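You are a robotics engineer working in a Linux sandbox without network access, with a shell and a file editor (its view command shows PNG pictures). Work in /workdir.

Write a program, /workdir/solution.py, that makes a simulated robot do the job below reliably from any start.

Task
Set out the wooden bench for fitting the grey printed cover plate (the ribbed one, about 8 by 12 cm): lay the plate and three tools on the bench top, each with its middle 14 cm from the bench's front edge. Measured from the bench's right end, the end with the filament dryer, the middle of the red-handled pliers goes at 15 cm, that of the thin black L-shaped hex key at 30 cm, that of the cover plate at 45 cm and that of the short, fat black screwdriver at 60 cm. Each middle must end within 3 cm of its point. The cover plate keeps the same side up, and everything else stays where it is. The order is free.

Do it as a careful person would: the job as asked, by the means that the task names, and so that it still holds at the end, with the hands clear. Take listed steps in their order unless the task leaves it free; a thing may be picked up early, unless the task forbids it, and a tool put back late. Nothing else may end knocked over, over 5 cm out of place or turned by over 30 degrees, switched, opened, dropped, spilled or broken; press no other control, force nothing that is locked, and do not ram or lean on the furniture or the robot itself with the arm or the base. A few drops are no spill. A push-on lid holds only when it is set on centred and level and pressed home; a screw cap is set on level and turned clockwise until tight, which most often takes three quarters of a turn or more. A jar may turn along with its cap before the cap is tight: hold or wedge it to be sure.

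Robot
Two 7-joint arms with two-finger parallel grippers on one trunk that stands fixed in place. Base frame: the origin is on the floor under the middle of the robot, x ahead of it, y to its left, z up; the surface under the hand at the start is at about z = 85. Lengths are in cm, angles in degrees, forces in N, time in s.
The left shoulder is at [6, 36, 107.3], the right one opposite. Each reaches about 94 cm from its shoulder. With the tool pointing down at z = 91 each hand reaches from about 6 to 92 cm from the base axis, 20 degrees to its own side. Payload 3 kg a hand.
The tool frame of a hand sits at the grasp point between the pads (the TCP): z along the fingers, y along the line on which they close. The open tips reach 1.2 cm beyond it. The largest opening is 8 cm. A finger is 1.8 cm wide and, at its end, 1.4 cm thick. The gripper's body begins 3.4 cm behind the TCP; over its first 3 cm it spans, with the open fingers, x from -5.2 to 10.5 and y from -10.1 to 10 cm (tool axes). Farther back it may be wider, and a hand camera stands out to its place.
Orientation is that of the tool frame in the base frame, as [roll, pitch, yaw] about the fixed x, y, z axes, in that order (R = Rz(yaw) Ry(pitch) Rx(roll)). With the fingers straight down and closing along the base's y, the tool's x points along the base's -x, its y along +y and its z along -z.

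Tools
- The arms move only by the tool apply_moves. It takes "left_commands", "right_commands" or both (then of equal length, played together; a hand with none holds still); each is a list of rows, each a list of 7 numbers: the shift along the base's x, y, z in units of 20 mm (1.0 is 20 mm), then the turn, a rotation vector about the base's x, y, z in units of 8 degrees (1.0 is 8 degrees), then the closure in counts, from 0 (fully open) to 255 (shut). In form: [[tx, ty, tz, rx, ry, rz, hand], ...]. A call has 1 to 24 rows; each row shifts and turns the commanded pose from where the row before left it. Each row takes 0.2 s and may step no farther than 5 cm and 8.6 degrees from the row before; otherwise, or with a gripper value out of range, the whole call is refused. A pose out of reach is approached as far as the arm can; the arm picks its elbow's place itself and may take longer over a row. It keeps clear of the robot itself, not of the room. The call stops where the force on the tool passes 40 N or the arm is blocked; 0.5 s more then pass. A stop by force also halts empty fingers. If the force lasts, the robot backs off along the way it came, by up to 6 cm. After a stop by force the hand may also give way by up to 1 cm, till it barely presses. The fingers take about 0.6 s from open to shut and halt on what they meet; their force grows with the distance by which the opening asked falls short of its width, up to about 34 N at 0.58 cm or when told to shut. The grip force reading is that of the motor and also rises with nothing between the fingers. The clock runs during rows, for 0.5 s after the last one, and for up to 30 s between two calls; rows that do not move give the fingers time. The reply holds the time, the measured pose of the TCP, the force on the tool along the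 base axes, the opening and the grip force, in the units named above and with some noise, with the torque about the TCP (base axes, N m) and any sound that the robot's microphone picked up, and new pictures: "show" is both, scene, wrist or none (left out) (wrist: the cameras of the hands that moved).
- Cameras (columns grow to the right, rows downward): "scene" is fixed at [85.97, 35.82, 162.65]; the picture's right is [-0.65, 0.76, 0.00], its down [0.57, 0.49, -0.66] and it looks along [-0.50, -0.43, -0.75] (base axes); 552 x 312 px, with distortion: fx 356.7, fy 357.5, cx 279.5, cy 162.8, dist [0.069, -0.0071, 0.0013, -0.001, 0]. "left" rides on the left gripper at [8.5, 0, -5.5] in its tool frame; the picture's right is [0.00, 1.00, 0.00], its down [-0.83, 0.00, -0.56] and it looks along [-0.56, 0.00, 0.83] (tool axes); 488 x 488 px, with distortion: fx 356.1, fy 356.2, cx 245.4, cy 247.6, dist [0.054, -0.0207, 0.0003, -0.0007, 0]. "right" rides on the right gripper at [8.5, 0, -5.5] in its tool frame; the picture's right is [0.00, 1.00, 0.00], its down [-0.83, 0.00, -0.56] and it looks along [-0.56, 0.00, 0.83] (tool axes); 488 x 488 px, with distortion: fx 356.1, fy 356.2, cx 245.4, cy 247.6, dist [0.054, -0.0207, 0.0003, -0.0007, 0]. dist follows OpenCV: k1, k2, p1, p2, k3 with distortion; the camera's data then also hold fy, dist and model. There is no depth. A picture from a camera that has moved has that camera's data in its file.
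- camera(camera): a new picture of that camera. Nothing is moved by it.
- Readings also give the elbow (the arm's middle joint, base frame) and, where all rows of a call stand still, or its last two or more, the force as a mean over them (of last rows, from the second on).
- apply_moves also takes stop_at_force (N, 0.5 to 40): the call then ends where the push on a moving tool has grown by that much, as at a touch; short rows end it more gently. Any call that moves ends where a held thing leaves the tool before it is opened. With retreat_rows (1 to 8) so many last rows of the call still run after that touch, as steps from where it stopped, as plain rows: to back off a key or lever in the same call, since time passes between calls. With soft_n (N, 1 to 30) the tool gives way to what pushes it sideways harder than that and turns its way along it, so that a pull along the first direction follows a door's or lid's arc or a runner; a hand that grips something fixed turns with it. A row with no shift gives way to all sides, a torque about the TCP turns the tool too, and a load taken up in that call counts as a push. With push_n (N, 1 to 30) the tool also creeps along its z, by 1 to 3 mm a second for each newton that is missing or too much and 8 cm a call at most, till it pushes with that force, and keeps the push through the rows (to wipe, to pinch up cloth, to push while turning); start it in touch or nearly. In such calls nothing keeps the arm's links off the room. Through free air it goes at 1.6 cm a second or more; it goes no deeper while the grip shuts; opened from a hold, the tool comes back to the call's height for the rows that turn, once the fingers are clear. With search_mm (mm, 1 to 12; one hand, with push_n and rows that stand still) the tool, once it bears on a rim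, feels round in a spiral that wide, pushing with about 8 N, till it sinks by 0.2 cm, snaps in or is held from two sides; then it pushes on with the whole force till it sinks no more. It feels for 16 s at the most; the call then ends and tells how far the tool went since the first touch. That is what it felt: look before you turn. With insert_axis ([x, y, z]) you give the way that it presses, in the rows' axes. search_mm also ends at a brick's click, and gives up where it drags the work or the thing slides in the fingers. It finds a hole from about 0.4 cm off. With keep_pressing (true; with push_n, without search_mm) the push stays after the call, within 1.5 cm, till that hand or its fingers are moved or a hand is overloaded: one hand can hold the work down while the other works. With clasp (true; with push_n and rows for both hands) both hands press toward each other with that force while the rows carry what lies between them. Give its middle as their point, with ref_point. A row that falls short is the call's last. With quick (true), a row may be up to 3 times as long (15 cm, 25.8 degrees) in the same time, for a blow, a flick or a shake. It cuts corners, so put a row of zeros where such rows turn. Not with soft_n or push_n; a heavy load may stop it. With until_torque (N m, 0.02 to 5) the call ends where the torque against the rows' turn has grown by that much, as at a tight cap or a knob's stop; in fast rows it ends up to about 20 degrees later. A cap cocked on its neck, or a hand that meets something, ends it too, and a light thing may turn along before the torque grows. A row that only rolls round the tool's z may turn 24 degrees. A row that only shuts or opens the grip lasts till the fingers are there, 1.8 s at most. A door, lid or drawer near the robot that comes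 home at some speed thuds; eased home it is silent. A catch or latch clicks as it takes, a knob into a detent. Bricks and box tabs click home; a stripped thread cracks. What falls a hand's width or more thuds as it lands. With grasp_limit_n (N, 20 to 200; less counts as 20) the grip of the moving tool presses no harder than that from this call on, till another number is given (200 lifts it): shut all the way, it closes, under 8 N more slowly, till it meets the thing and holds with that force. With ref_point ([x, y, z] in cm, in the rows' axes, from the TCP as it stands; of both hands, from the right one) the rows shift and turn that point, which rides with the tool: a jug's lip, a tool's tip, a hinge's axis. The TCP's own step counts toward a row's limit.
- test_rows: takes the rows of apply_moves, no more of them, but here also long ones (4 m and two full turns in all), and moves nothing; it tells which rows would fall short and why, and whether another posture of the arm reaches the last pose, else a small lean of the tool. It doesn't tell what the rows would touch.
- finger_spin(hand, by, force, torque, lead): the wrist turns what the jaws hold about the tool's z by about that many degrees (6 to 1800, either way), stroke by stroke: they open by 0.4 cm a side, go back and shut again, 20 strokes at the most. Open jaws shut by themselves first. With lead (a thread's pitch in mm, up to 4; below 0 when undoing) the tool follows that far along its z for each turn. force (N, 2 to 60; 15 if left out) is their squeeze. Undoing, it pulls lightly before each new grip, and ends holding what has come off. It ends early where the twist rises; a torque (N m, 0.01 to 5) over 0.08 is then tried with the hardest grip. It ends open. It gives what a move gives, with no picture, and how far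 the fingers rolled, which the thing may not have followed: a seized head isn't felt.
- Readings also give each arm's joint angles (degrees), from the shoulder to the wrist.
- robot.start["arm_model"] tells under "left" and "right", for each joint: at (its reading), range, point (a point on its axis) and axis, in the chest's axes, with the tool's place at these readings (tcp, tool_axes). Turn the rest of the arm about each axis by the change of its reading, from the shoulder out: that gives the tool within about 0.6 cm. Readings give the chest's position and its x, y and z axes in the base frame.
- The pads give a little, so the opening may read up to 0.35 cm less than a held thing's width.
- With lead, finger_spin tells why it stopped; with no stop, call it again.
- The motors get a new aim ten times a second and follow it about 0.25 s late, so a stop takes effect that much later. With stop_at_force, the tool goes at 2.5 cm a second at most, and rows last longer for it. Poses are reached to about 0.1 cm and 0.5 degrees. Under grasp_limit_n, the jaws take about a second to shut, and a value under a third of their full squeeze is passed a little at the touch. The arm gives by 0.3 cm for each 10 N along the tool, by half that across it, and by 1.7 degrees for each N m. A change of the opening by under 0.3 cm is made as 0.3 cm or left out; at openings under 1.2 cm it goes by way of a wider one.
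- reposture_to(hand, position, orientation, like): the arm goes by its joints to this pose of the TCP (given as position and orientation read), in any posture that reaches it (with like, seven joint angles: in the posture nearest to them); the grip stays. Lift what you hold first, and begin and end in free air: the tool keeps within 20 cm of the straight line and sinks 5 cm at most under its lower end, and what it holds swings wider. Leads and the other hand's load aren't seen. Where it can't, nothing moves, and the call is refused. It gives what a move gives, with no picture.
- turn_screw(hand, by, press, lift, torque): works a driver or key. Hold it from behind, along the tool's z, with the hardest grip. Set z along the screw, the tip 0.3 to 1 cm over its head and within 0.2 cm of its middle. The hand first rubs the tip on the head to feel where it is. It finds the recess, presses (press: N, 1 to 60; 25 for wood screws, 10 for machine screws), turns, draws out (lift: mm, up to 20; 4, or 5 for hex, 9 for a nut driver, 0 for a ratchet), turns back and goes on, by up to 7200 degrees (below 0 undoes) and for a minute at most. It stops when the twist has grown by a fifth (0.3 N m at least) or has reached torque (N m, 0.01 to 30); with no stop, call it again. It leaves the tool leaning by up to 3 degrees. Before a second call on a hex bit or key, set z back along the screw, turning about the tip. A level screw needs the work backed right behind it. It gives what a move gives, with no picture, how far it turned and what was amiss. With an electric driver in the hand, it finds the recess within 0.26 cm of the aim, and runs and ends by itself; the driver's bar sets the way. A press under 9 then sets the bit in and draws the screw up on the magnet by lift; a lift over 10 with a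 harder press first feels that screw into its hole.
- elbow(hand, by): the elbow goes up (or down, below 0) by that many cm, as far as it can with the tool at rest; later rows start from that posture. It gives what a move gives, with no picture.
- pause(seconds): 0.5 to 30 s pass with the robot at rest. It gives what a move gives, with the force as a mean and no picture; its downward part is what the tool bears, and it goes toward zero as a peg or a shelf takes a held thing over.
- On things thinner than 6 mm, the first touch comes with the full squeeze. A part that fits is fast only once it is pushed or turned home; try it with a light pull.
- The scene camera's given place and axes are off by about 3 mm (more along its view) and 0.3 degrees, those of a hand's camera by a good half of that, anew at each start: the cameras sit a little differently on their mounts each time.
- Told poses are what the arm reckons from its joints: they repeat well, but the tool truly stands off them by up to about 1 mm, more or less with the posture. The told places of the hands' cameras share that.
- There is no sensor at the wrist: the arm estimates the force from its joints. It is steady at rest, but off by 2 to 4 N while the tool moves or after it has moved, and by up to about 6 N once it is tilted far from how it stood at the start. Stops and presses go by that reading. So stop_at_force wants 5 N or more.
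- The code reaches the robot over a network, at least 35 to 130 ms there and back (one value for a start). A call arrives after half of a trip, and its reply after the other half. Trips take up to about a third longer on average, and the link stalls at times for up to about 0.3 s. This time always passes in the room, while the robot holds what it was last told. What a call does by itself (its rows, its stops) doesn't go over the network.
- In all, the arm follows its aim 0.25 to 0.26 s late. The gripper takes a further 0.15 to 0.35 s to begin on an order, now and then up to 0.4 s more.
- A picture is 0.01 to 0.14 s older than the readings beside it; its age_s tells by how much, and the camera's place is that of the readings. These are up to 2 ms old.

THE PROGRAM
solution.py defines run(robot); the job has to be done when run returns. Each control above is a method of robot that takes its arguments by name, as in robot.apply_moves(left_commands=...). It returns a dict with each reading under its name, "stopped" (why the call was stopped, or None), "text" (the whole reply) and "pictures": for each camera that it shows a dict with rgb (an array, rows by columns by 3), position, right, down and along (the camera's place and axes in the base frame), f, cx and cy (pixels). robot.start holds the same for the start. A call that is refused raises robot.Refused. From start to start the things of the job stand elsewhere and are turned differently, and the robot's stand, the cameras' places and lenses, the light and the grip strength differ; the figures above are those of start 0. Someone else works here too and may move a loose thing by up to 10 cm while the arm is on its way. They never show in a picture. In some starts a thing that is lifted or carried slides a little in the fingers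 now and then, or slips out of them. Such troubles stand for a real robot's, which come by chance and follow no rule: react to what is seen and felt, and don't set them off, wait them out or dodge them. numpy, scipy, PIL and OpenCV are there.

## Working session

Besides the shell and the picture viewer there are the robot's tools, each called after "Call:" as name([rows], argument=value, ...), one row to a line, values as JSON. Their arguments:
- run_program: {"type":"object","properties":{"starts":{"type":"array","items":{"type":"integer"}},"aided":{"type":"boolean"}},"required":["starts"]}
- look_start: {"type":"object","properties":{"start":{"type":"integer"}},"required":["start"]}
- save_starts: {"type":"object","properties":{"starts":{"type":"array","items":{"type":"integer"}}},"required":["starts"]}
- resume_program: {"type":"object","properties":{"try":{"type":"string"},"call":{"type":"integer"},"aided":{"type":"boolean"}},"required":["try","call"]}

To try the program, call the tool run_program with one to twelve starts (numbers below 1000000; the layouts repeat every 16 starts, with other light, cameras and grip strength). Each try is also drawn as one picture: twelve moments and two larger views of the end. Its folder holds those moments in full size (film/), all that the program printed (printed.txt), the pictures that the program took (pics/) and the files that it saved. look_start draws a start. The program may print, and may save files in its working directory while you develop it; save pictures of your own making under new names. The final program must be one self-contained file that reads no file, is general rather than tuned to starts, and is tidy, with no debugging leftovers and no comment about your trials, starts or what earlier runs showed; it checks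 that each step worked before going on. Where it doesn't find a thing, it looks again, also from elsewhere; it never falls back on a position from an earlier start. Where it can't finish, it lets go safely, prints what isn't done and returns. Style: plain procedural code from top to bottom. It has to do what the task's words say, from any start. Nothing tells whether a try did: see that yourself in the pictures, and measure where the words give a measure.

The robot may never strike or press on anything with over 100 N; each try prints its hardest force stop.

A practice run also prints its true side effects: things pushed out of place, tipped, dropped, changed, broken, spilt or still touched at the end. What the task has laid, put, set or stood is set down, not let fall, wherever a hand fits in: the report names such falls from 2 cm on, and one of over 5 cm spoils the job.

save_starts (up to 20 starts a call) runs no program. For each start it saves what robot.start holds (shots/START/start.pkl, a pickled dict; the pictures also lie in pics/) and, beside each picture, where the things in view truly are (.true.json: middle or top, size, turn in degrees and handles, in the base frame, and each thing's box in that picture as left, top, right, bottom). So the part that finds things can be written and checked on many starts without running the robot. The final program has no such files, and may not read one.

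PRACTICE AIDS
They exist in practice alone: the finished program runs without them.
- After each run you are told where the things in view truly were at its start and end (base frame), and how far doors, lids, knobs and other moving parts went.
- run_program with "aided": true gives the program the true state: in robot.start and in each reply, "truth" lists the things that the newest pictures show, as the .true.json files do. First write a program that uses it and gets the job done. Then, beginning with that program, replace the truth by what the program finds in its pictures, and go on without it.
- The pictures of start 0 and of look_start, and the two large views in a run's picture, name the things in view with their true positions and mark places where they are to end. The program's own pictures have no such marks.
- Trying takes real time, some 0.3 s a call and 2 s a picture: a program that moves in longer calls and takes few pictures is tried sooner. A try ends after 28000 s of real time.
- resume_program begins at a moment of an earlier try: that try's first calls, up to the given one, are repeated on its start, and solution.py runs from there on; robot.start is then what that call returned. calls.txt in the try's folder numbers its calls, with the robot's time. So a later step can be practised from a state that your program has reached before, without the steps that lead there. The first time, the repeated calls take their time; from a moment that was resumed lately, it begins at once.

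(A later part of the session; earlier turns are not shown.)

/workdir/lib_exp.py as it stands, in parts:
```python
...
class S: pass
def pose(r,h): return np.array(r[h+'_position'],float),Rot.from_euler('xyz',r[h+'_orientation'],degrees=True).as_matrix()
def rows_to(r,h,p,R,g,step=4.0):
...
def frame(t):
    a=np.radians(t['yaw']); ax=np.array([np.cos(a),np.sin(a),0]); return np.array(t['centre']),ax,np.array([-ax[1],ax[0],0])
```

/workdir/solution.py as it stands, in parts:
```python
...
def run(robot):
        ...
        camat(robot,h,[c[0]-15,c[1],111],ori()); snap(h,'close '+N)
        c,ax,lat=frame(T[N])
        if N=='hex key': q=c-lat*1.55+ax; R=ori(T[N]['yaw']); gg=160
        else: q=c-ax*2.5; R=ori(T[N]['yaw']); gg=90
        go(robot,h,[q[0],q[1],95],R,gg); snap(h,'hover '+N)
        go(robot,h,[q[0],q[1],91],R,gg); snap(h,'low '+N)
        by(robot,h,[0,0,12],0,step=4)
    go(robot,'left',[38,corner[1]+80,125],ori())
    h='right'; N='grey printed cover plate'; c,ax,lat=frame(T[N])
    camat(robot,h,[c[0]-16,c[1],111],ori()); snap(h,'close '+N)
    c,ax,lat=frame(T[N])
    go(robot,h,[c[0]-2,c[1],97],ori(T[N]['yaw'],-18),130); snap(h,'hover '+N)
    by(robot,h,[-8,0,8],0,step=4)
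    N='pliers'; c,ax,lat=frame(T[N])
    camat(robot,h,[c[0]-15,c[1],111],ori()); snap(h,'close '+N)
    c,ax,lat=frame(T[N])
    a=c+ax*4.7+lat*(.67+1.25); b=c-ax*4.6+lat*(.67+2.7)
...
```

View /workdir/viz/f.png

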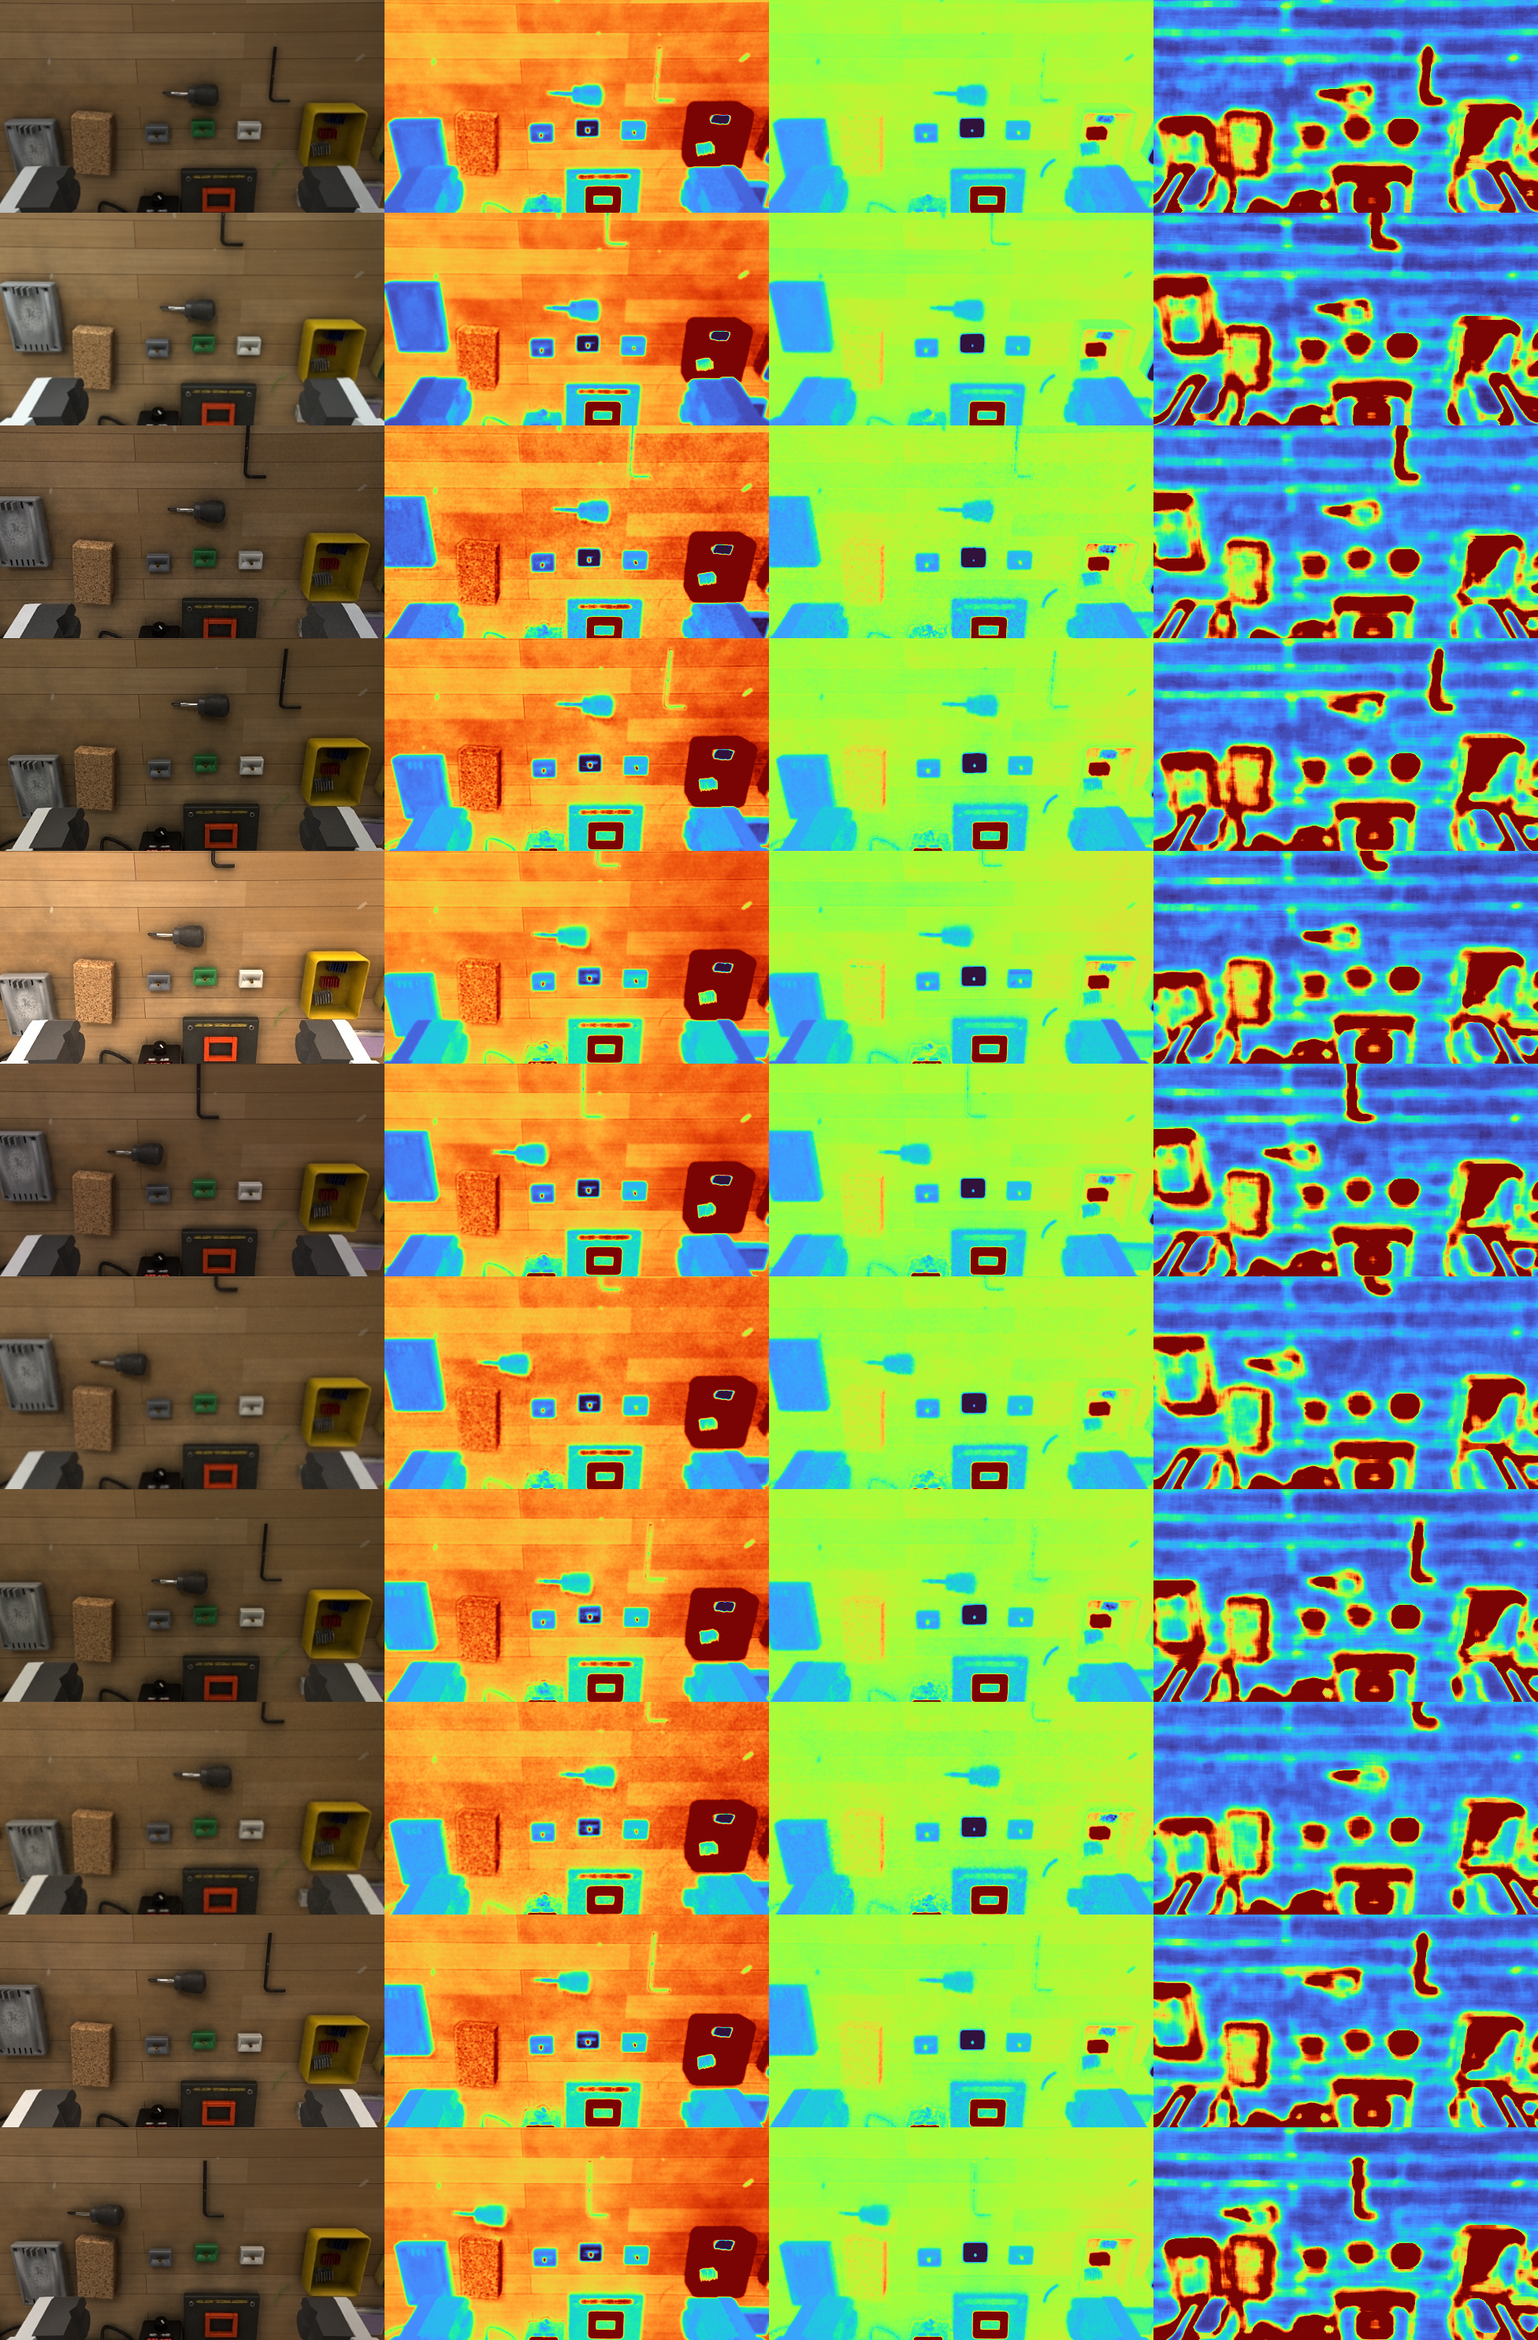

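```bash
mkdir -p /workdir/dev; cd /workdir; cat > dev/a_head.py <<'EOF'
"""Lay the cover plate and three tools in a row on the bench.

Lengths are in cm, angles in degrees. Places are given in the bench frame: u from the front
edge, v from the right end, h above the top. A thing's pose is [u, v, yaw, spread], where
spread is the angle by which the pliers stand open.
"""
import cv2
import numpy as np
from scipy.optimize import minimize
from scipy.spatial.transform import Rotation

BENCH_HEIGHT = 85.0
GOALS = {"pliers": (14.0, 15.0), "hex key": (14.0, 30.0),
         "screwdriver": (14.0, 60.0), "cover plate": (14.0, 45.0)}
CELL = 0.25             # size of a cell in maps of the bench top
MAP_U = np.arange(-2.0, 54.0, CELL)
MAP_V = np.arange(-2.0, 116.0, CELL)
GOOD_MATCH = 0.5        # least match between a shape and a picture that counts as seen

EOF
cat > dev/b_shapes.py <<'EOF'

# ---------------------------------------------------------------- shapes of the things

def turned(points, angle):
    """Points (x, y, ...) turned about the vertical."""
    c, s = np.cos(np.radians(angle)), np.sin(np.radians(angle))
    points = np.array(points, float)
    points[..., :2] = points[..., :2] @ [[c, s], [-s, c]]
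    return points


def prism(outline, low, high):
    return np.array([(x, y, h) for x, y in outline for h in (low, high)])


def box(x0, x1, y0, y1, height):
    return prism([(x0, y0), (x1, y0), (x1, y1), (x0, y1)], 0.0, height)


def rod(rings, height):
    """A round part that lies about along x, from rings (x, y, radius)."""
    angles = np.linspace(0, 2 * np.pi, 12, endpoint=False)
    return np.array([(x, y + r * np.cos(a), height + r * np.sin(a))
                     for x, y, r in rings for a in angles])


PIVOT = np.array([4.8, 0.0, 0.0])
PLIERS_HALF = [
    ("grey", prism([(8.9, 0), (8.9, -0.45), (6.5, -1.15), (4.2, -1.0), (3.7, 0)], 0.4, 1.2)),
    ("grey", rod([(4.0, 0.55, 0.5), (1.5, 1.5, 0.5)], 0.8)),
    ("red", rod([(1.4, 1.55, 0.6), (0.7, 1.68, 0.75), (-1.5, 1.9, 0.66)], 0.8)),
    ("red", rod([(-1.5, 1.9, 0.66), (-5.0, 2.08, 0.64)], 0.8)),
    ("red", rod([(-5.0, 2.08, 0.64), (-8.6, 2.0, 0.5)], 0.8))]
SHAPES = {
    "cover plate": [("grey", box(-6, 6, -4, 4, 2.0))],
    "hex key": [("dark", box(-4.75, 4.75, -1.8, -1.3, 0.5)),
                ("dark", box(4.25, 4.75, -1.8, 1.8, 0.5))],
    "screwdriver": [("grey", rod([(0.5, 0, 0.28), (4.7, 0, 0.28)], 1.65)),
                    ("black", rod([(-4.75, 0, 0.9), (-4.2, 0, 1.5), (-3.0, 0, 1.72),
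                                   (-1.5, 0, 1.6), (0.5, 0, 1.25)], 1.65))]}


def on_bench(points, pose):
    """Points of a thing's own frame in the bench frame."""
    points = turned(points, pose[2])
    points[..., :2] += pose[:2]
    return points


def on_pliers_half(points, side, spread):
    """Points of one half of the pliers, swung about the pivot; side is 1 or -1."""
    return (turned(points - PIVOT, -spread / 2) + PIVOT) * [1, side, 1]


def parts(name, pose):
    """The convex parts of a thing as (colour, corner points in the bench frame)."""
    if name == "pliers":
        shape = [(colour, on_pliers_half(points, side, pose[3]))
                 for colour, points in PLIERS_HALF for side in (1, -1)]
    else:
        shape = SHAPES[name]
    return [(colour, on_bench(points, pose)) for colour, points in shape]

EOF
cat > dev/c_see.py <<'EOF'

# ---------------------------------------------------------------- reading pictures

def ramp(value, zero, one):
    return np.clip((value - zero) / (one - zero), 0, 1).astype(np.float32)


def blurred(image, sigma):
    return cv2.GaussianBlur(np.float32(image), (0, 0), sigma)


def disc(radius):
    return cv2.getStructuringElement(cv2.MORPH_ELLIPSE, (2 * int(round(radius)) + 1,) * 2)


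def colour_maps(rgb, seen):
    """How surely each pixel has each colour, judged against the wood in the same picture."""
    smooth = blurred(rgb, 0.7) + 5
    warmth = np.log(smooth[..., 0] / smooth[..., 2])
    redness = np.log(smooth[..., 0] / smooth[..., 1])
    brown = seen & (warmth > 0.4) & (redness > 0.15 * warmth) & (redness < 0.62 * warmth)
    if brown.sum() < 0.02 * brown.size:
        brown = seen
    warmth /= max(np.median(warmth[brown]), 0.4)
    redness -= np.median(redness[brown])
    grey = ramp(warmth, 0.75, 0.5)
    red = ramp(redness, 0.2, 0.4)
    wood = (1 - grey) * (1 - red) * ramp(warmth, 1.7, 1.45) * ramp(redness, -0.3, -0.2)
    weight = wood * seen + 1e-4
    shade = smooth[..., 1] * blurred(weight, 15) / blurred(weight * smooth[..., 1], 15)
    dark = ramp(shade, 0.75, 0.5)
    speckle = cv2.cornerMinEigenVal(blurred(np.log(smooth[..., 1]), 0.7), 7)
    speckle = np.sqrt(np.abs(speckle) / (np.median(speckle[brown]) + 1e-12))
    return {"grey": grey, "red": red, "dark": dark, "black": grey * ramp(shade, 1.2, 0.9),
            "wood": wood * (1 - dark), "speckled": ramp(speckle, 1.5, 3.0)}


def make_view(picture, gap, bench):
    """A hand camera's picture, straightened and sorted into colours, in the bench frame."""
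    lens = np.array([[picture["f"], 0, picture["cx"]],
                     [0, picture["fy"], picture["cy"]], [0, 0, 1]])
    distortion = np.array(picture["dist"], float)
    rgb = cv2.undistort(np.uint8(picture["rgb"]), lens, distortion)
    seen = cv2.undistort(np.ones(rgb.shape[:2], np.float32), lens, distortion) > 0.99
    rows, columns = np.indices(seen.shape)
    fingers = (((rows - lens[1, 2]) / lens[1, 1] > 0.23)
               & (np.abs(columns - lens[0, 2]) / lens[0, 0] > (gap / 2 - 0.35) / 11))
    seen = cv2.erode(np.uint8(seen & ~fingers), disc(2)) > 0
    axes = turned([picture["right"], picture["down"], picture["along"]], -bench["yaw"])
    view = colour_maps(rgb, seen)
    view["seen"] = np.float32(seen)
    view["eye"] = turned(np.array(picture["position"]) - bench["origin"], -bench["yaw"])
    view["projection"] = lens @ axes
    return view


def pixels(view, points):
    image = (points - view["eye"]) @ view["projection"].T
    return np.clip(image[..., :2] / np.maximum(image[..., 2:], 0.3), -9000, 9000)


def from_above(view, image, height, us=MAP_U, vs=MAP_V):
    """An image of the view, redrawn as a map of the level plane at that height."""
    u, v = np.meshgrid(us, vs, indexing="ij")
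    at = np.float32(pixels(view, np.dstack([u, v, np.full_like(u, height)])))
    return cv2.remap(np.float32(image), at[..., 0], at[..., 1], cv2.INTER_LINEAR)


def fill(image, points, value):
    """Paint the convex hull of points (column, row)."""
    cv2.fillConvexPoly(image, cv2.convexHull(np.int32(np.round(points * 16))), value, shift=4)


def silhouettes(name, pose, size, place):
    """A thing drawn as one mask for each of its colours; place maps points to pixels."""
    labels, colours = np.zeros(size, np.uint8), []
    for colour, points in parts(name, pose):
        if colour not in colours:
            colours.append(colour)
        fill(labels, place(points), colours.index(colour) + 1)
    return {colour: labels == i + 1 for i, colour in enumerate(colours)}


def in_picture(view, name, pose):
    return silhouettes(name, pose, view["seen"].shape, lambda points: pixels(view, points))


def grown(masks, radius):
    return cv2.dilate(np.uint8(sum(masks.values())), disc(radius)) > 0


def rough_pose(view, name, us, vs):
    """The pose within a part of the bench at which a thing's outline fits best."""
    height = max(points[:, 2].max() for _, points in parts(name, np.zeros(4))) / 2
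    colours = {colour for colour, _ in parts(name, np.zeros(4))}
    seen = from_above(view, view["seen"], height, us, vs)
    maps = {colour: from_above(view, view[colour] * view["seen"], height, us, vs)
            for colour in colours}
    other = seen - from_above(view, view["wood"] * view["seen"], height, us, vs)
    half = int(11 / CELL)
    best, best_pose = -np.inf, None
    for spread in (0, 14, 28) if name == "pliers" else (0,):
        for yaw in range(0, 180 if name == "cover plate" else 360, 6):
            masks = silhouettes(name, np.array([0, 0, yaw, spread]), (2 * half + 1,) * 2,
                                lambda points: points[:, 1::-1] / CELL + half)
            rim = grown(masks, 1.25 / CELL) & ~grown(masks, 0.5 / CELL)
            area = sum(mask.sum() for mask in masks.values())
            layers = [(maps[colour], mask / area) for colour, mask in masks.items()]
            score = sum(cv2.filter2D(image, -1, np.float32(kernel), borderType=cv2.BORDER_CONSTANT)
                        for image, kernel in layers + [(other, rim / -rim.sum())])
            i, j = np.unravel_index(score.argmax(), score.shape)
            if score[i, j] > best:
                best, best_pose = score[i, j], np.array([us[i], vs[j], yaw, spread], float)
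    return best_pose


def fitted_pose(view, name, pose):
    """The pose near a given one at which the thing best covers its colours, and the match."""
    votes = {colour: (2 * view[colour] - 1) * view["seen"] for colour, _ in parts(name, pose)}
    steps = np.diag([0.5, 0.5, 5.0, 6.0])[:4 if name == "pliers" else 3]

    def misfit(change):
        masks = in_picture(view, name, pose + change @ steps)
        return -sum(votes[colour][mask].sum() for colour, mask in masks.items())

    simplex = np.vstack([np.zeros(len(steps)), np.eye(len(steps))])
    for size in (1.0, -0.5):
        options = {"initial_simplex": size * simplex, "xatol": 0.05, "fatol": 5, "maxfev": 150}
        pose = pose + minimize(misfit, simplex[0], method="Nelder-Mead", options=options).x @ steps
    masks = in_picture(view, name, pose)
    seen = view["seen"] > 0
    pixels_per_cm = 350 / np.linalg.norm(view["eye"] - [pose[0], pose[1], 0])
    rim = grown(masks, 0.7 * pixels_per_cm) & ~grown(masks, 0.3 * pixels_per_cm) & seen
    inside = np.concatenate([view[colour][mask & seen] for colour, mask in masks.items()])
    if len(inside) < 0.4 * sum(mask.sum() for mask in masks.values()) + 20 or not rim.any():
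        return pose, 0.0
    return pose, inside.mean() + view["wood"][rim].mean() - 1


def locate(views, name, back, near=None):
    """A thing's pose in the view that shows it best, or None; near narrows the search."""
    best, best_pose = GOOD_MATCH, None
    for view in views:
        middle, reach = (view["eye"][1], 42) if near is None else (near[1], 24)
        us, vs = MAP_U[MAP_U < back + 8], MAP_V[np.abs(MAP_V - middle) < reach]
        pose, match = fitted_pose(view, name, rough_pose(view, name, us, vs))
        if match > best and pose[0] < back + 2:
            best, best_pose = match, pose
    return best_pose


def bench_corner(view):
    """The bench's front right corner and its yaw in the view's frame, or None."""
    us, vs = (np.arange(-45, 45, CELL) + view["eye"][axis] for axis in (0, 1))
    seen = from_above(view, view["seen"], 0, us, vs) > 0.99
    wood = np.uint8(seen & (from_above(view, view["wood"], 0, us, vs) > 0.5))
    wood = cv2.morphologyEx(cv2.morphologyEx(wood, cv2.MORPH_CLOSE, disc(2)),
                            cv2.MORPH_OPEN, disc(4))
    count, labels, stats, _ = cv2.connectedComponentsWithStats(wood)
    if count < 2:
        return None
    top = labels == 1 + stats[1:, cv2.CC_STAT_AREA].argmax()
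    front = [(us[i] - CELL / 2, vs[j]) for j, i in enumerate(top.argmax(0))
             if i > 6 and seen[i - 6, j]]
    end = [(us[i], vs[j] - CELL / 2) for i, j in enumerate(top.argmax(1))
           if j > 6 and seen[i, j - 6]]
    if not front or not end:
        return None
    fits = []
    for yaw in np.arange(-25, 25, 0.2):
        edges = turned(front, -yaw)[:, 0], turned(end, -yaw)[:, 1]
        corner = [np.median(edge) for edge in edges]
        lengths = [CELL * ramp(np.abs(edge - at), 0.8, 0).sum() for edge, at in zip(edges, corner)]
        fits.append((sum(lengths), min(lengths), yaw, corner))
    _, shorter, yaw, corner = max(fits)
    return (turned(corner + [0], yaw), yaw) if shorter > 12 else None


def back_line(view):
    """How far from the front edge the dryer begins: the first wide thing that is not wood."""
    vs = MAP_V[(MAP_V > 2) & (MAP_V < 45)]
    us = MAP_U[MAP_U > 5]
    solid = from_above(view, (1 - view["wood"]) * view["seen"], 0, us, vs) > 0.5
    solid = cv2.morphologyEx(np.uint8(solid), cv2.MORPH_CLOSE, disc(1))
    depth, width = int(5 / CELL), int(18 / CELL)
    filled = cv2.boxFilter(np.float32(solid), -1, (width, depth), anchor=(0, 0),
                           borderType=cv2.BORDER_CONSTANT)
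    rows = np.flatnonzero((filled > 0.98).any(1))
    return us[rows[0]] if len(rows) else None


def clearance_map(views, name, pose):
    """For each cell of the bench top, the distance to anything but the named thing."""
    bare = taken = np.zeros((len(MAP_U), len(MAP_V)), bool)
    for view in views:
        shown = view["seen"] * ~grown(in_picture(view, name, pose), 6)
        plain = view["wood"] * (1 - view["speckled"])
        bare = bare | (from_above(view, shown * plain, 0) > 0.5)
        taken = taken | (from_above(view, shown * (1 - plain), 0) > 0.5)
    _, labels, stats, _ = cv2.connectedComponentsWithStats(np.uint8(taken & ~bare))
    clutter = (labels > 0) & (stats[labels, cv2.CC_STAT_AREA] * CELL ** 2 > 3)
    return cv2.distanceTransform(np.uint8(~clutter), cv2.DIST_L2, 5) * CELL

EOF
cat > dev/ds.py <<'EOF'
import pickle,glob,numpy as np,cv2,sys,time
sys.path.insert(0,'/workdir')
exec(open('/workdir/dev/a_head.py').read()+open('/workdir/dev/b_shapes.py').read()+open('/workdir/dev/c_see.py').read())
NAMES={'pliers':'pliers','hex key':'hex key','grey printed cover plate':'cover plate','stubby screwdriver':'screwdriver'}
def truths(m):
    T={}
    for t in m['truth']:
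        if t['name'] in NAMES:
            n=NAMES[t['name']]; p=np.array([t['centre'][0]-m['corner'][0],t['centre'][1]-m['corner'][1],t['yaw'],0.])
            if n=='pliers': p[:2]+=turned([0,.67],p[2])
            T[n]=p
    return T
def sets():
    for f in sorted(glob.glob('/workdir/runs/00[78]_*/P.pkl')):
        yield f.split('/')[-2],pickle.load(open(f,'rb'))
def view_of(p,m):
    v=make_view(p,m['gap'],dict(origin=np.array(m['corner'],float),yaw=0.))
    lens=np.array([[p["f"],0,p["cx"]],[0,p["fy"],p["cy"]],[0,0,1]]); v['rgb']=cv2.undistort(p['rgb'],lens,np.array(p['dist']))
    return v
def draw(im,view,name,pose,col,sc=1):
    for c,pts in parts(name,pose):
        h=cv2.convexHull(np.int32((pixels(view,pts)+.5)*sc*16-8)); cv2.polylines(im,[h],True,col,1,cv2.LINE_AA,4)
def err(name,p,t):
    d=turned(p[:2]-t[:2],-t[2]); per=180 if name=='cover plate' else 360
    return np.array([d[0],d[1],(p[2]-t[2]+per/2)%per-per/2,p[3]])
EOF
cat > dev/t_overlay.py <<'EOF'
from ds import *
ims=[]
for s,P in sets():
    if s!=sys.argv[1]: continue
    for i in map(int,sys.argv[2:]):
        n,p,m=P[i]; v=view_of(p,m); im=v['rgb'].copy(); im=np.uint8(np.clip(im*1.4,0,255)); im[v['seen']==0]//=2
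        for k,t in truths(m).items(): draw(im,v,k,t,(0,255,0))
        cv2.putText(im,f'{i} {n}',(5,18),0,.5,(255,255,0),1); ims.append(im)
while len(ims)%3: ims.append(ims[0]*0)
cv2.imwrite('/workdir/viz/o.png',np.vstack([np.hstack(ims[i:i+3]) for i in range(0,len(ims),3)])[...,::-1])
EOF
cd dev; python t_overlay.py 007_start3 4 5 7 8 9 10 13 14 6
```

```text
(no output)
```

View /workdir/viz/o.png

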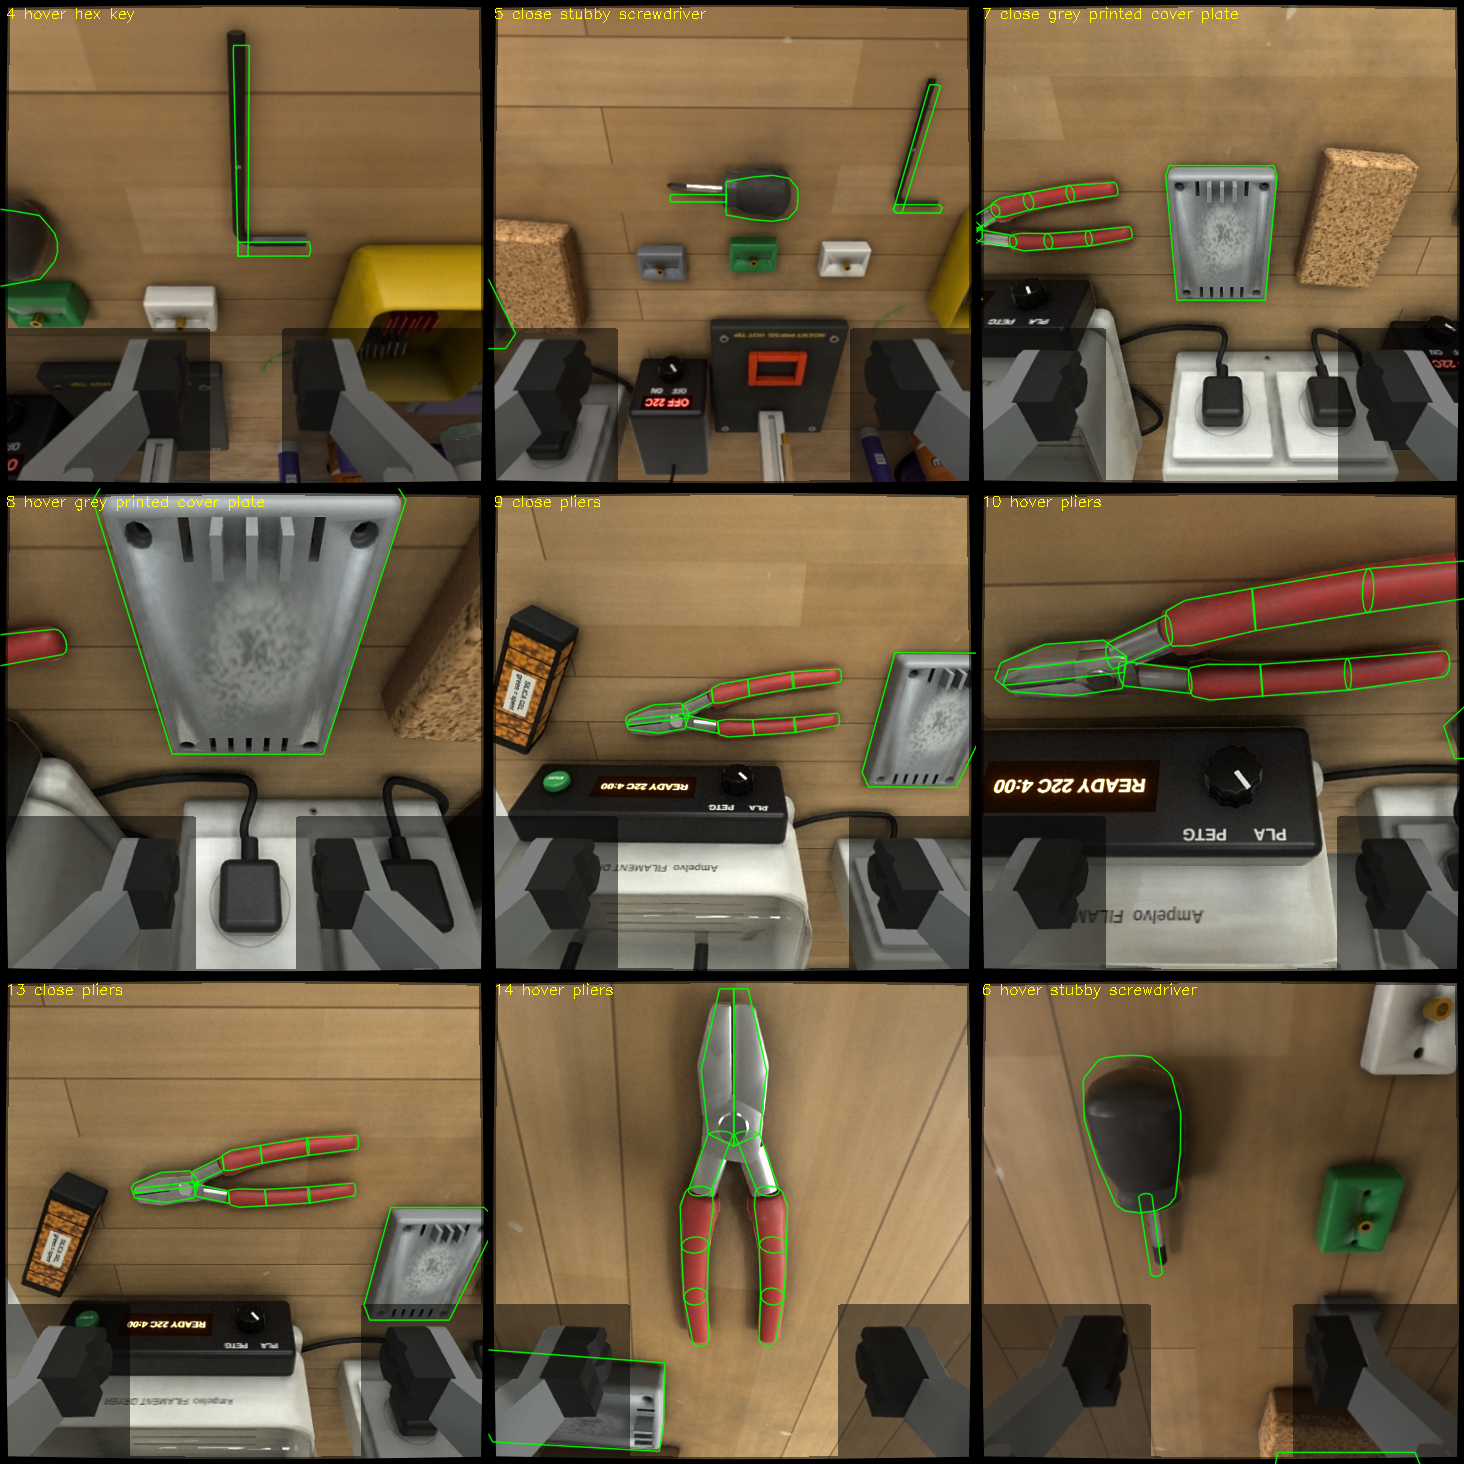

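```bash
cd /workdir/dev; cat > t_cal.py <<'EOF'
from ds import *
D={'screwdriver':[],'hex key':[]}
for s,P in sets():
    for n,p,m in P:
        for k,tn in (('screwdriver','stubby'),('hex key','hex')):
            if tn in n and k in truths(m):
                if (s,k) in (('007_start3','screwdriver'),('008_start1','hex key')) and 'close' not in n: continue
                v=view_of(p,m); D[k].append(({c:v[c] for c in ('grey','black','dark','seen','eye','projection')},truths(m)[k]))
def rod2(rings): 
    a=np.linspace(0,2*np.pi,12,endpoint=False)
    return np.array([(x,r*np.cos(t),h+r*np.sin(t)) for x,h,r in rings for t in a])
def sd(q):
    h=lambda x: q[0]+q[1]*x
    return [("grey",rod2([(q[2],h(q[2]),q[3]),(q[4],h(q[4]),q[3])])),
            ("black",rod2([(q[5],h(q[5]),q[6]),(q[5]+.6,h(q[5]+.6),q[7]),(-2.8,h(-2.8),q[8]),(-1.3,h(-1.3),q[9]),(q[2],h(q[2]),q[10])]))]
def hk(q):
    return [("dark",box(q[0],q[1],q[2],q[3],q[6])),("dark",box(q[4],q[1],q[2],q[5],q[6]))]
for k,f,q0 in (('screwdriver',sd,[1.5,-.05,.5,.28,4.7,-4.75,.9,1.5,1.72,1.6,1.25]),('hex key',hk,[-4.75,4.75,-1.8,-1.3,4.25,1.8,.45])):
    def cost(q):
        SHAPES[k]=f(q); t=0
        for v,p in D[k]:
            ms=in_picture(v,k,p); d=np.linalg.norm(v['eye']-[p[0],p[1],0])
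            t-=sum(((2*v[c][mk]-1)*v['seen'][mk]).sum() for c,mk in ms.items())*(d/350)**2
        return t/len(D[k])
    q=np.array(q0); c=cost(q); print(k,len(D[k]),c)
    for st in (.2,.1,.1,.05,.05,.025):
        for i in range(len(q)):
            for sg in (1,-1):
                while True:
                    r=q.copy(); r[i]+=sg*st*(.2 if (k=='screwdriver' and i==1) else 1); d=cost(r)
                    if d<c-1e-4: q,c=r,d
                    else: break
    print(q.round(2),c)
EOF
time python t_cal.py
```

```text
screwdriver 29 -7.51578212885452
[ 1.3  -0.24  0.45  0.23  4.2  -4.07  0.7   1.5   1.67  1.4   1.25] -10.986066900139845
hex key 28 -2.0443354843490273
[-4.75  3.85 -1.85 -1.35  4.43 -1.12  0.1 ] -3.178905550999903
real	0m4.036s
user	0m4.067s
sys	0m0.356s
```

```bash
cd /workdir/dev; sed -i 's/\[1.5,-.05,.5,.28,4.7,-4.75,.9,1.5,1.72,1.6,1.25\]/[1.2,-.2,.5,.28,4.5,-4.4,.8,1.45,1.7,1.5,1.25]/; s/\[-4.75,4.75,-1.8,-1.3,4.25,1.8,.45\]/[-5,4.45,-1.9,-1.4,3.95,1.7,.45]/' t_cal.py; python t_cal.py; python t_overlay.py 008_start20 3 4 5 6 7 8; cat > t_k.py <<'EOF'
from ds import *
for s,P in sets():
    o=[]
    for n,p,m in P:
        if 'hex' in n and 'hex key' in truths(m):
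            v=view_of(p,m); t=truths(m)['hex key']; q,mt=fitted_pose(v,'hex key',t+[-.3,0,0,0]); o.append(f"{n[:5]} {err('hex key',q,t)[:3].round(2)} {mt:.2f}")
    print(s,*o)
EOF
python t_k.py
```

```text
screwdriver 29 -10.370410510044405
[ 1.3  -0.24  0.45  0.26  4.15 -4.    0.8   1.55  1.65  1.45  1.25] -10.983108996109383
hex key 28 -1.7143263190715106
[-4.73  4.   -1.87 -1.35  4.5  -1.12 -0.05] -3.1795651373409397
007_start3 close [-0.42 -0.18  0.07] 0.74 hover [-0.54 -0.17 -0.1 ] 0.78
007_start5 close [-0.36 -0.03 -0.06] 0.72 hover [-0.45 -0.05 -0.15] 0.74
007_start7 close [ 0.04 -0.18  0.17] 0.79 hover [-0.04 -0.16  0.13] 0.82
008_start1 close [-0.01 -0.07  0.4 ] 0.72 hover [-0.12 -0.09 -0.15] 0.77 low h [ 0.68 -0.27  0.37] 0.77
008_start10 close [-0.06 -0.06  0.27] 0.73 hover [ 0.07 -0.09  0.18] 0.76 low h [ 0.09 -0.06  0.27] 0.78
008_start11 close [-0.33 -0.13  0.03] 0.71 hover [-0.03 -0.15 -0.09] 0.76 low h [-0.18 -0.14 -0.16] 0.77
008_start2 close [ 0.01 -0.02  0.11] 0.70 hover [ 0.   -0.02 -0.11] 0.76 low h [ 0.03 -0.03 -0.03] 0.80
008_start20 close [-0.15  0.11 -0.11] 0.71 hover [-0.1   0.12  0.01] 0.78 low h [-0.02  0.09  0.09] 0.81
008_start22 close [-0.15  0.09 -0.14] 0.69 hover [-0.19  0.14 -0.23] 0.76 low h [-0.18  0.14 -0.17] 0.78
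008_start29 close [-0.1  -0.14  0.06] 0.73 hover [-0.12 -0.12  0.04] 0.78 low h [ 0.01 -0.07 -0.04] 0.82
008_start8 close [ 0.19  0.19 -0.03] 0.69 hover [ 0.17  0.11 -0.07] 0.74 low h [ 0.14  0.1  -0.06] 0.75
```

View /workdir/viz/o.png

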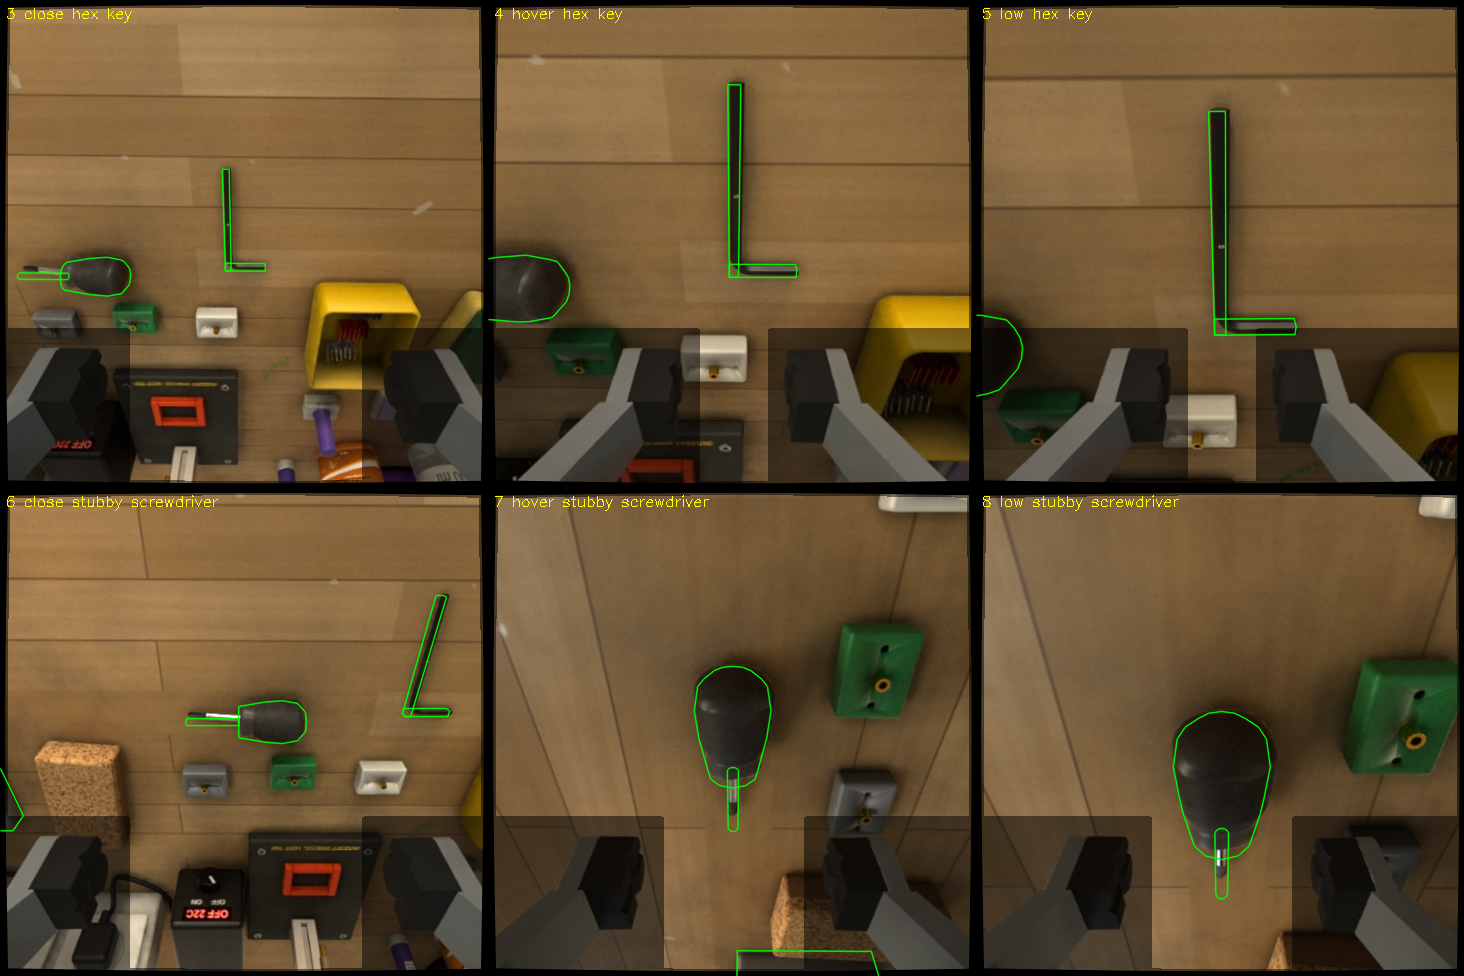

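```bash
cd /workdir/dev; python - <<'EOF'
s=open('b_shapes.py').read()
s=s.replace('''def rod(rings, height):
    """A round part that lies about along x, from rings (x, y, radius)."""
    angles = np.linspace(0, 2 * np.pi, 12, endpoint=False)
    return np.array([(x, y + r * np.cos(a), height + r * np.sin(a))
''','''def rod(rings, height, slope=0.0):
    """A round part that lies about along x, from rings (x, y, radius)."""
    angles = np.linspace(0, 2 * np.pi, 12, endpoint=False)
    return np.array([(x, y + r * np.cos(a), height + slope * x + r * np.sin(a))
''')
s=s.replace('''rod([(0.5, 0, 0.28), (4.7, 0, 0.28)], 1.65)''','''rod([(0.5, 0, 0.27), (4.5, 0, 0.25)], 1.25, -0.21)''')
s=s.replace('''rod([(-4.75, 0, 0.9), (-4.2, 0, 1.5), (-3.0, 0, 1.72),
                                   (-1.5, 0, 1.6), (0.5, 0, 1.25)], 1.65)''','''rod([(-4.4, 0, 0.7), (-3.7, 0, 1.5), (-2.8, 0, 1.7),
                                   (-1.3, 0, 1.5), (0.45, 0, 1.25)], 1.25, -0.21)''')
s=s.replace('(8.9, 0), (8.9, -0.45)','(8.7, 0), (8.7, -0.45)')
open('b_shapes.py','w').write(s)
s=open('c_see.py').read()
s=s.replace('''    dark = ramp(shade, 0.75, 0.5)
''','''    black = grey * ramp(shade, 1.25, 0.95)
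    dark = np.maximum(black, ramp(shade, 0.75, 0.5))
''').replace('''"black": grey * ramp(shade, 1.2, 0.9),''','''"black": black,''')
open('c_see.py','w').write(s)
EOF
cat > t_all.py <<'EOF'
from ds import *
np.set_printoptions(suppress=True,precision=2,linewidth=200)
for s,P in sets():
    n,p,m=P[0]; c=bench_corner(make_view(p,8,dict(origin=np.array([0,0,85.]),yaw=0)))
    n,p,m=P[1]; v=view_of(p,m); c2=bench_corner(v); back=back_line(v)
    print(s,'first',c and (c[0]-m['corner']+[0,0,85],round(c[1],1)),'station',c2 and (c2[0],round(c2[1],1)),'back',back)
    for i in (1,2):
        n,p,m=P[i]; v=view_of(p,m); T=truths(m); o=[]; t0=time.time()
        for k in GOALS:
            us,vs=MAP_U[MAP_U<back+8],MAP_V[np.abs(MAP_V-v['eye'][1])<42]
            q,mt=fitted_pose(v,k,rough_pose(v,k,us,vs))
            ok=k in T and np.hypot(*(q[:2]-T[k][:2]))<2
            o.append(f"{k[:5]} {mt:.2f} "+(str(err(k,q,T[k])[:3]) if ok else f"FALSE{q[:2].round()}"))
        print('   ',n[-1],*o,f'{time.time()-t0:.1f}s')
EOF
python t_all.py
```

```text
007_start3 first (array([-0.58, -0.1 ,  0.  ]), np.float64(-0.0)) station (array([-0.1 ,  0.09,  0.  ]), np.float64(-0.4)) back 43.5
    R plier 0.91 [0.11 0.11 1.28] hex k 0.04 FALSE[26. -2.] screw 0.21 FALSE[29. -1.] cover 0.95 [0.11 0.   1.23] 1.9s
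    L plier 0.21 FALSE[23. 63.] hex k 0.67 FALSE[42. 70.] screw 0.91 [ 0.27 -0.59  0.93] cover 0.70 FALSE[33. 37.] 2.1s
007_start5 first (array([-0.41, -0.09,  0.  ]), np.float64(-0.0)) station (array([0.02, 0.08, 0.  ]), np.float64(-0.4)) back 43.25
    R plier 0.92 [ 0.27 -0.02  1.17] hex k 0.00 FALSE[29. -2.] screw 0.22 FALSE[29. -1.] cover 0.95 [-0.07 -0.31 -0.1 ] 1.9s
    L plier 0.19 FALSE[26. 72.] hex k 0.77 FALSE[42. 70.] screw 0.90 [ 0.11 -0.32  1.41] cover 0.89 [-0.5  -0.27  0.78] 2.2s
007_start7 first (array([-0.47, -0.06,  0.  ]), np.float64(-0.0)) station (array([-0.43, -0.16,  0.  ]), np.float64(-0.0)) back 43.25
    R plier 0.89 [-0.04  0.1   1.05] hex k 0.12 FALSE[-1. 42.] screw 0.25 FALSE[-2. 41.] cover 0.96 [-0.1   0.22  0.1 ] 1.9s
    L plier 0.33 FALSE[-2. 94.] hex k 0.64 FALSE[42. 70.] screw 0.83 [0.17 0.06 1.7 ] cover 0.91 [ 0.05 -0.77 -0.35] 2.1s
008_start1 first (array([-0.24,  0.13,  0.  ]), np.float64(-0.0)) station (array([-0.17,  0.21,  0.  ]), np.float64(-0.0)) back 42.75
    R plier 0.85 [ 0.18 -0.28  0.88] hex k 0.14 FALSE[ 0. 41.] screw 0.10 FALSE[ 3. -1.] cover 0.96 [-0.16 -0.24 -0.17] 1.8s
    L plier 0.21 FALSE[23. 64.] hex k 0.71 FALSE[42. 70.] screw 0.83 [ 0.05 -0.17  0.89] cover 0.68 FALSE[34. 37.] 2.0s
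008_start10 first (array([-0.44, -0.01,  0.  ]), np.float64(-0.0)) station (array([-0.26, -0.05,  0.  ]), np.float64(-0.0)) back 43.5
    R plier 0.89 [-0.12  0.22  0.98] hex k 0.21 FALSE[ 0. 27.] screw 0.18 FALSE[12. -1.] cover 0.96 [0.24 0.38 1.38] 1.8s
    L plier 0.20 FALSE[22. 60.] hex k 0.79 FALSE[42. 70.] screw 0.84 [0.09 0.06 1.25] cover 0.94 FALSE[35. 36.] 2.2s
008_start11 first (array([-0.98, -0.24,  0.  ]), np.float64(-0.0)) station (array([-0.35, -0.08,  0.  ]), np.float64(-0.0)) back 43.0
    R plier 0.87 [-0.01 -0.25  1.39] hex k 0.72 FALSE[34. 49.] screw 0.04 FALSE[11. -1.] cover 0.94 [-0.3   0.01 -0.14] 1.9s
    L plier 0.12 FALSE[26. 63.] hex k 0.79 FALSE[42. 70.] screw 0.89 [-0.04 -0.43  0.83] cover 0.90 [-0.54 -0.29 -0.48] 2.1s
008_start2 first (array([-0.23, -0.22,  0.  ]), np.float64(-0.0)) station (array([-0.32, -0.36,  0.  ]), np.float64(-0.0)) back 43.0
    R plier 0.89 [ 0.19 -0.01  0.91] hex k 0.14 FALSE[ 0. 42.] screw 0.13 FALSE[11. -1.] cover 0.92 [-0.16 -0.12 -0.07] 1.8s
    L plier 0.15 FALSE[25. 61.] hex k 0.72 FALSE[42. 70.] screw 0.80 [-0.02  0.02  1.37] cover 0.83 [-0.01 -0.32 -0.07] 2.0s
008_start20 first (array([-0.22, -0.24,  0.  ]), np.float64(-0.0)) station (array([-0.32, -0.31,  0.  ]), np.float64(-0.0)) back 43.75
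    R plier 0.87 [0.05 0.14 0.92] hex k 0.10 FALSE[-0. 41.] screw 0.31 FALSE[-1. 43.] cover 0.97 [ 0.18  0.22 -0.02] 1.8s
    L plier 0.22 FALSE[23. 61.] hex k 0.68 FALSE[42. 70.] screw 0.88 [-0.26 -0.14  1.74] cover 0.92 [-0.05 -0.35 -0.52] 2.0s
008_start22 first None station (array([-0.14, -0.03,  0.  ]), np.float64(0.4)) back 43.25
    R plier 0.85 [ 0.01 -0.17  1.12] hex k 0.22 FALSE[-0. 30.] screw -0.03 FALSE[11. -1.] cover 0.93 [-0.09  0.19  2.01] 1.8s
    L plier 0.22 FALSE[24. 65.] hex k 0.76 FALSE[42. 70.] screw 0.81 [-0.08 -0.23  0.55] cover 0.62 FALSE[34. 37.] 2.1s
008_start29 first (array([-0.79, -0.41,  0.  ]), np.float64(-0.0)) station (array([-0.49, -0.41,  0.  ]), np.float64(-0.0)) back 43.0
    R plier 0.87 [ 0.25 -0.14  0.95] hex k 0.00 FALSE[0. 3.] screw 0.05 FALSE[ 4. -2.] cover 0.96 [-0.18 -0.15 -0.24] 1.8s
    L plier 0.21 FALSE[23. 60.] hex k 0.78 FALSE[42. 70.] screw 0.84 [ 0.16 -0.18  0.27] cover 0.90 [-0.19 -0.76 -0.56] 2.1s
008_start8 first (array([-0.34,  0.27,  0.  ]), np.float64(-0.0)) station (array([-0.33,  0.36,  0.  ]), np.float64(-0.0)) back 43.0
    R plier 0.83 [-0.11 -0.15  0.67] hex k 0.14 FALSE[-0. 28.] screw 0.11 FALSE[ 8. -1.] cover 0.94 [-0.04  0.23  0.92] 1.8s
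    L plier 0.19 FALSE[24. 56.] hex k 0.76 FALSE[42. 71.] screw 0.79 [-0.59  0.17  2.09] cover 0.59 FALSE[34. 38.] 2.0s
```

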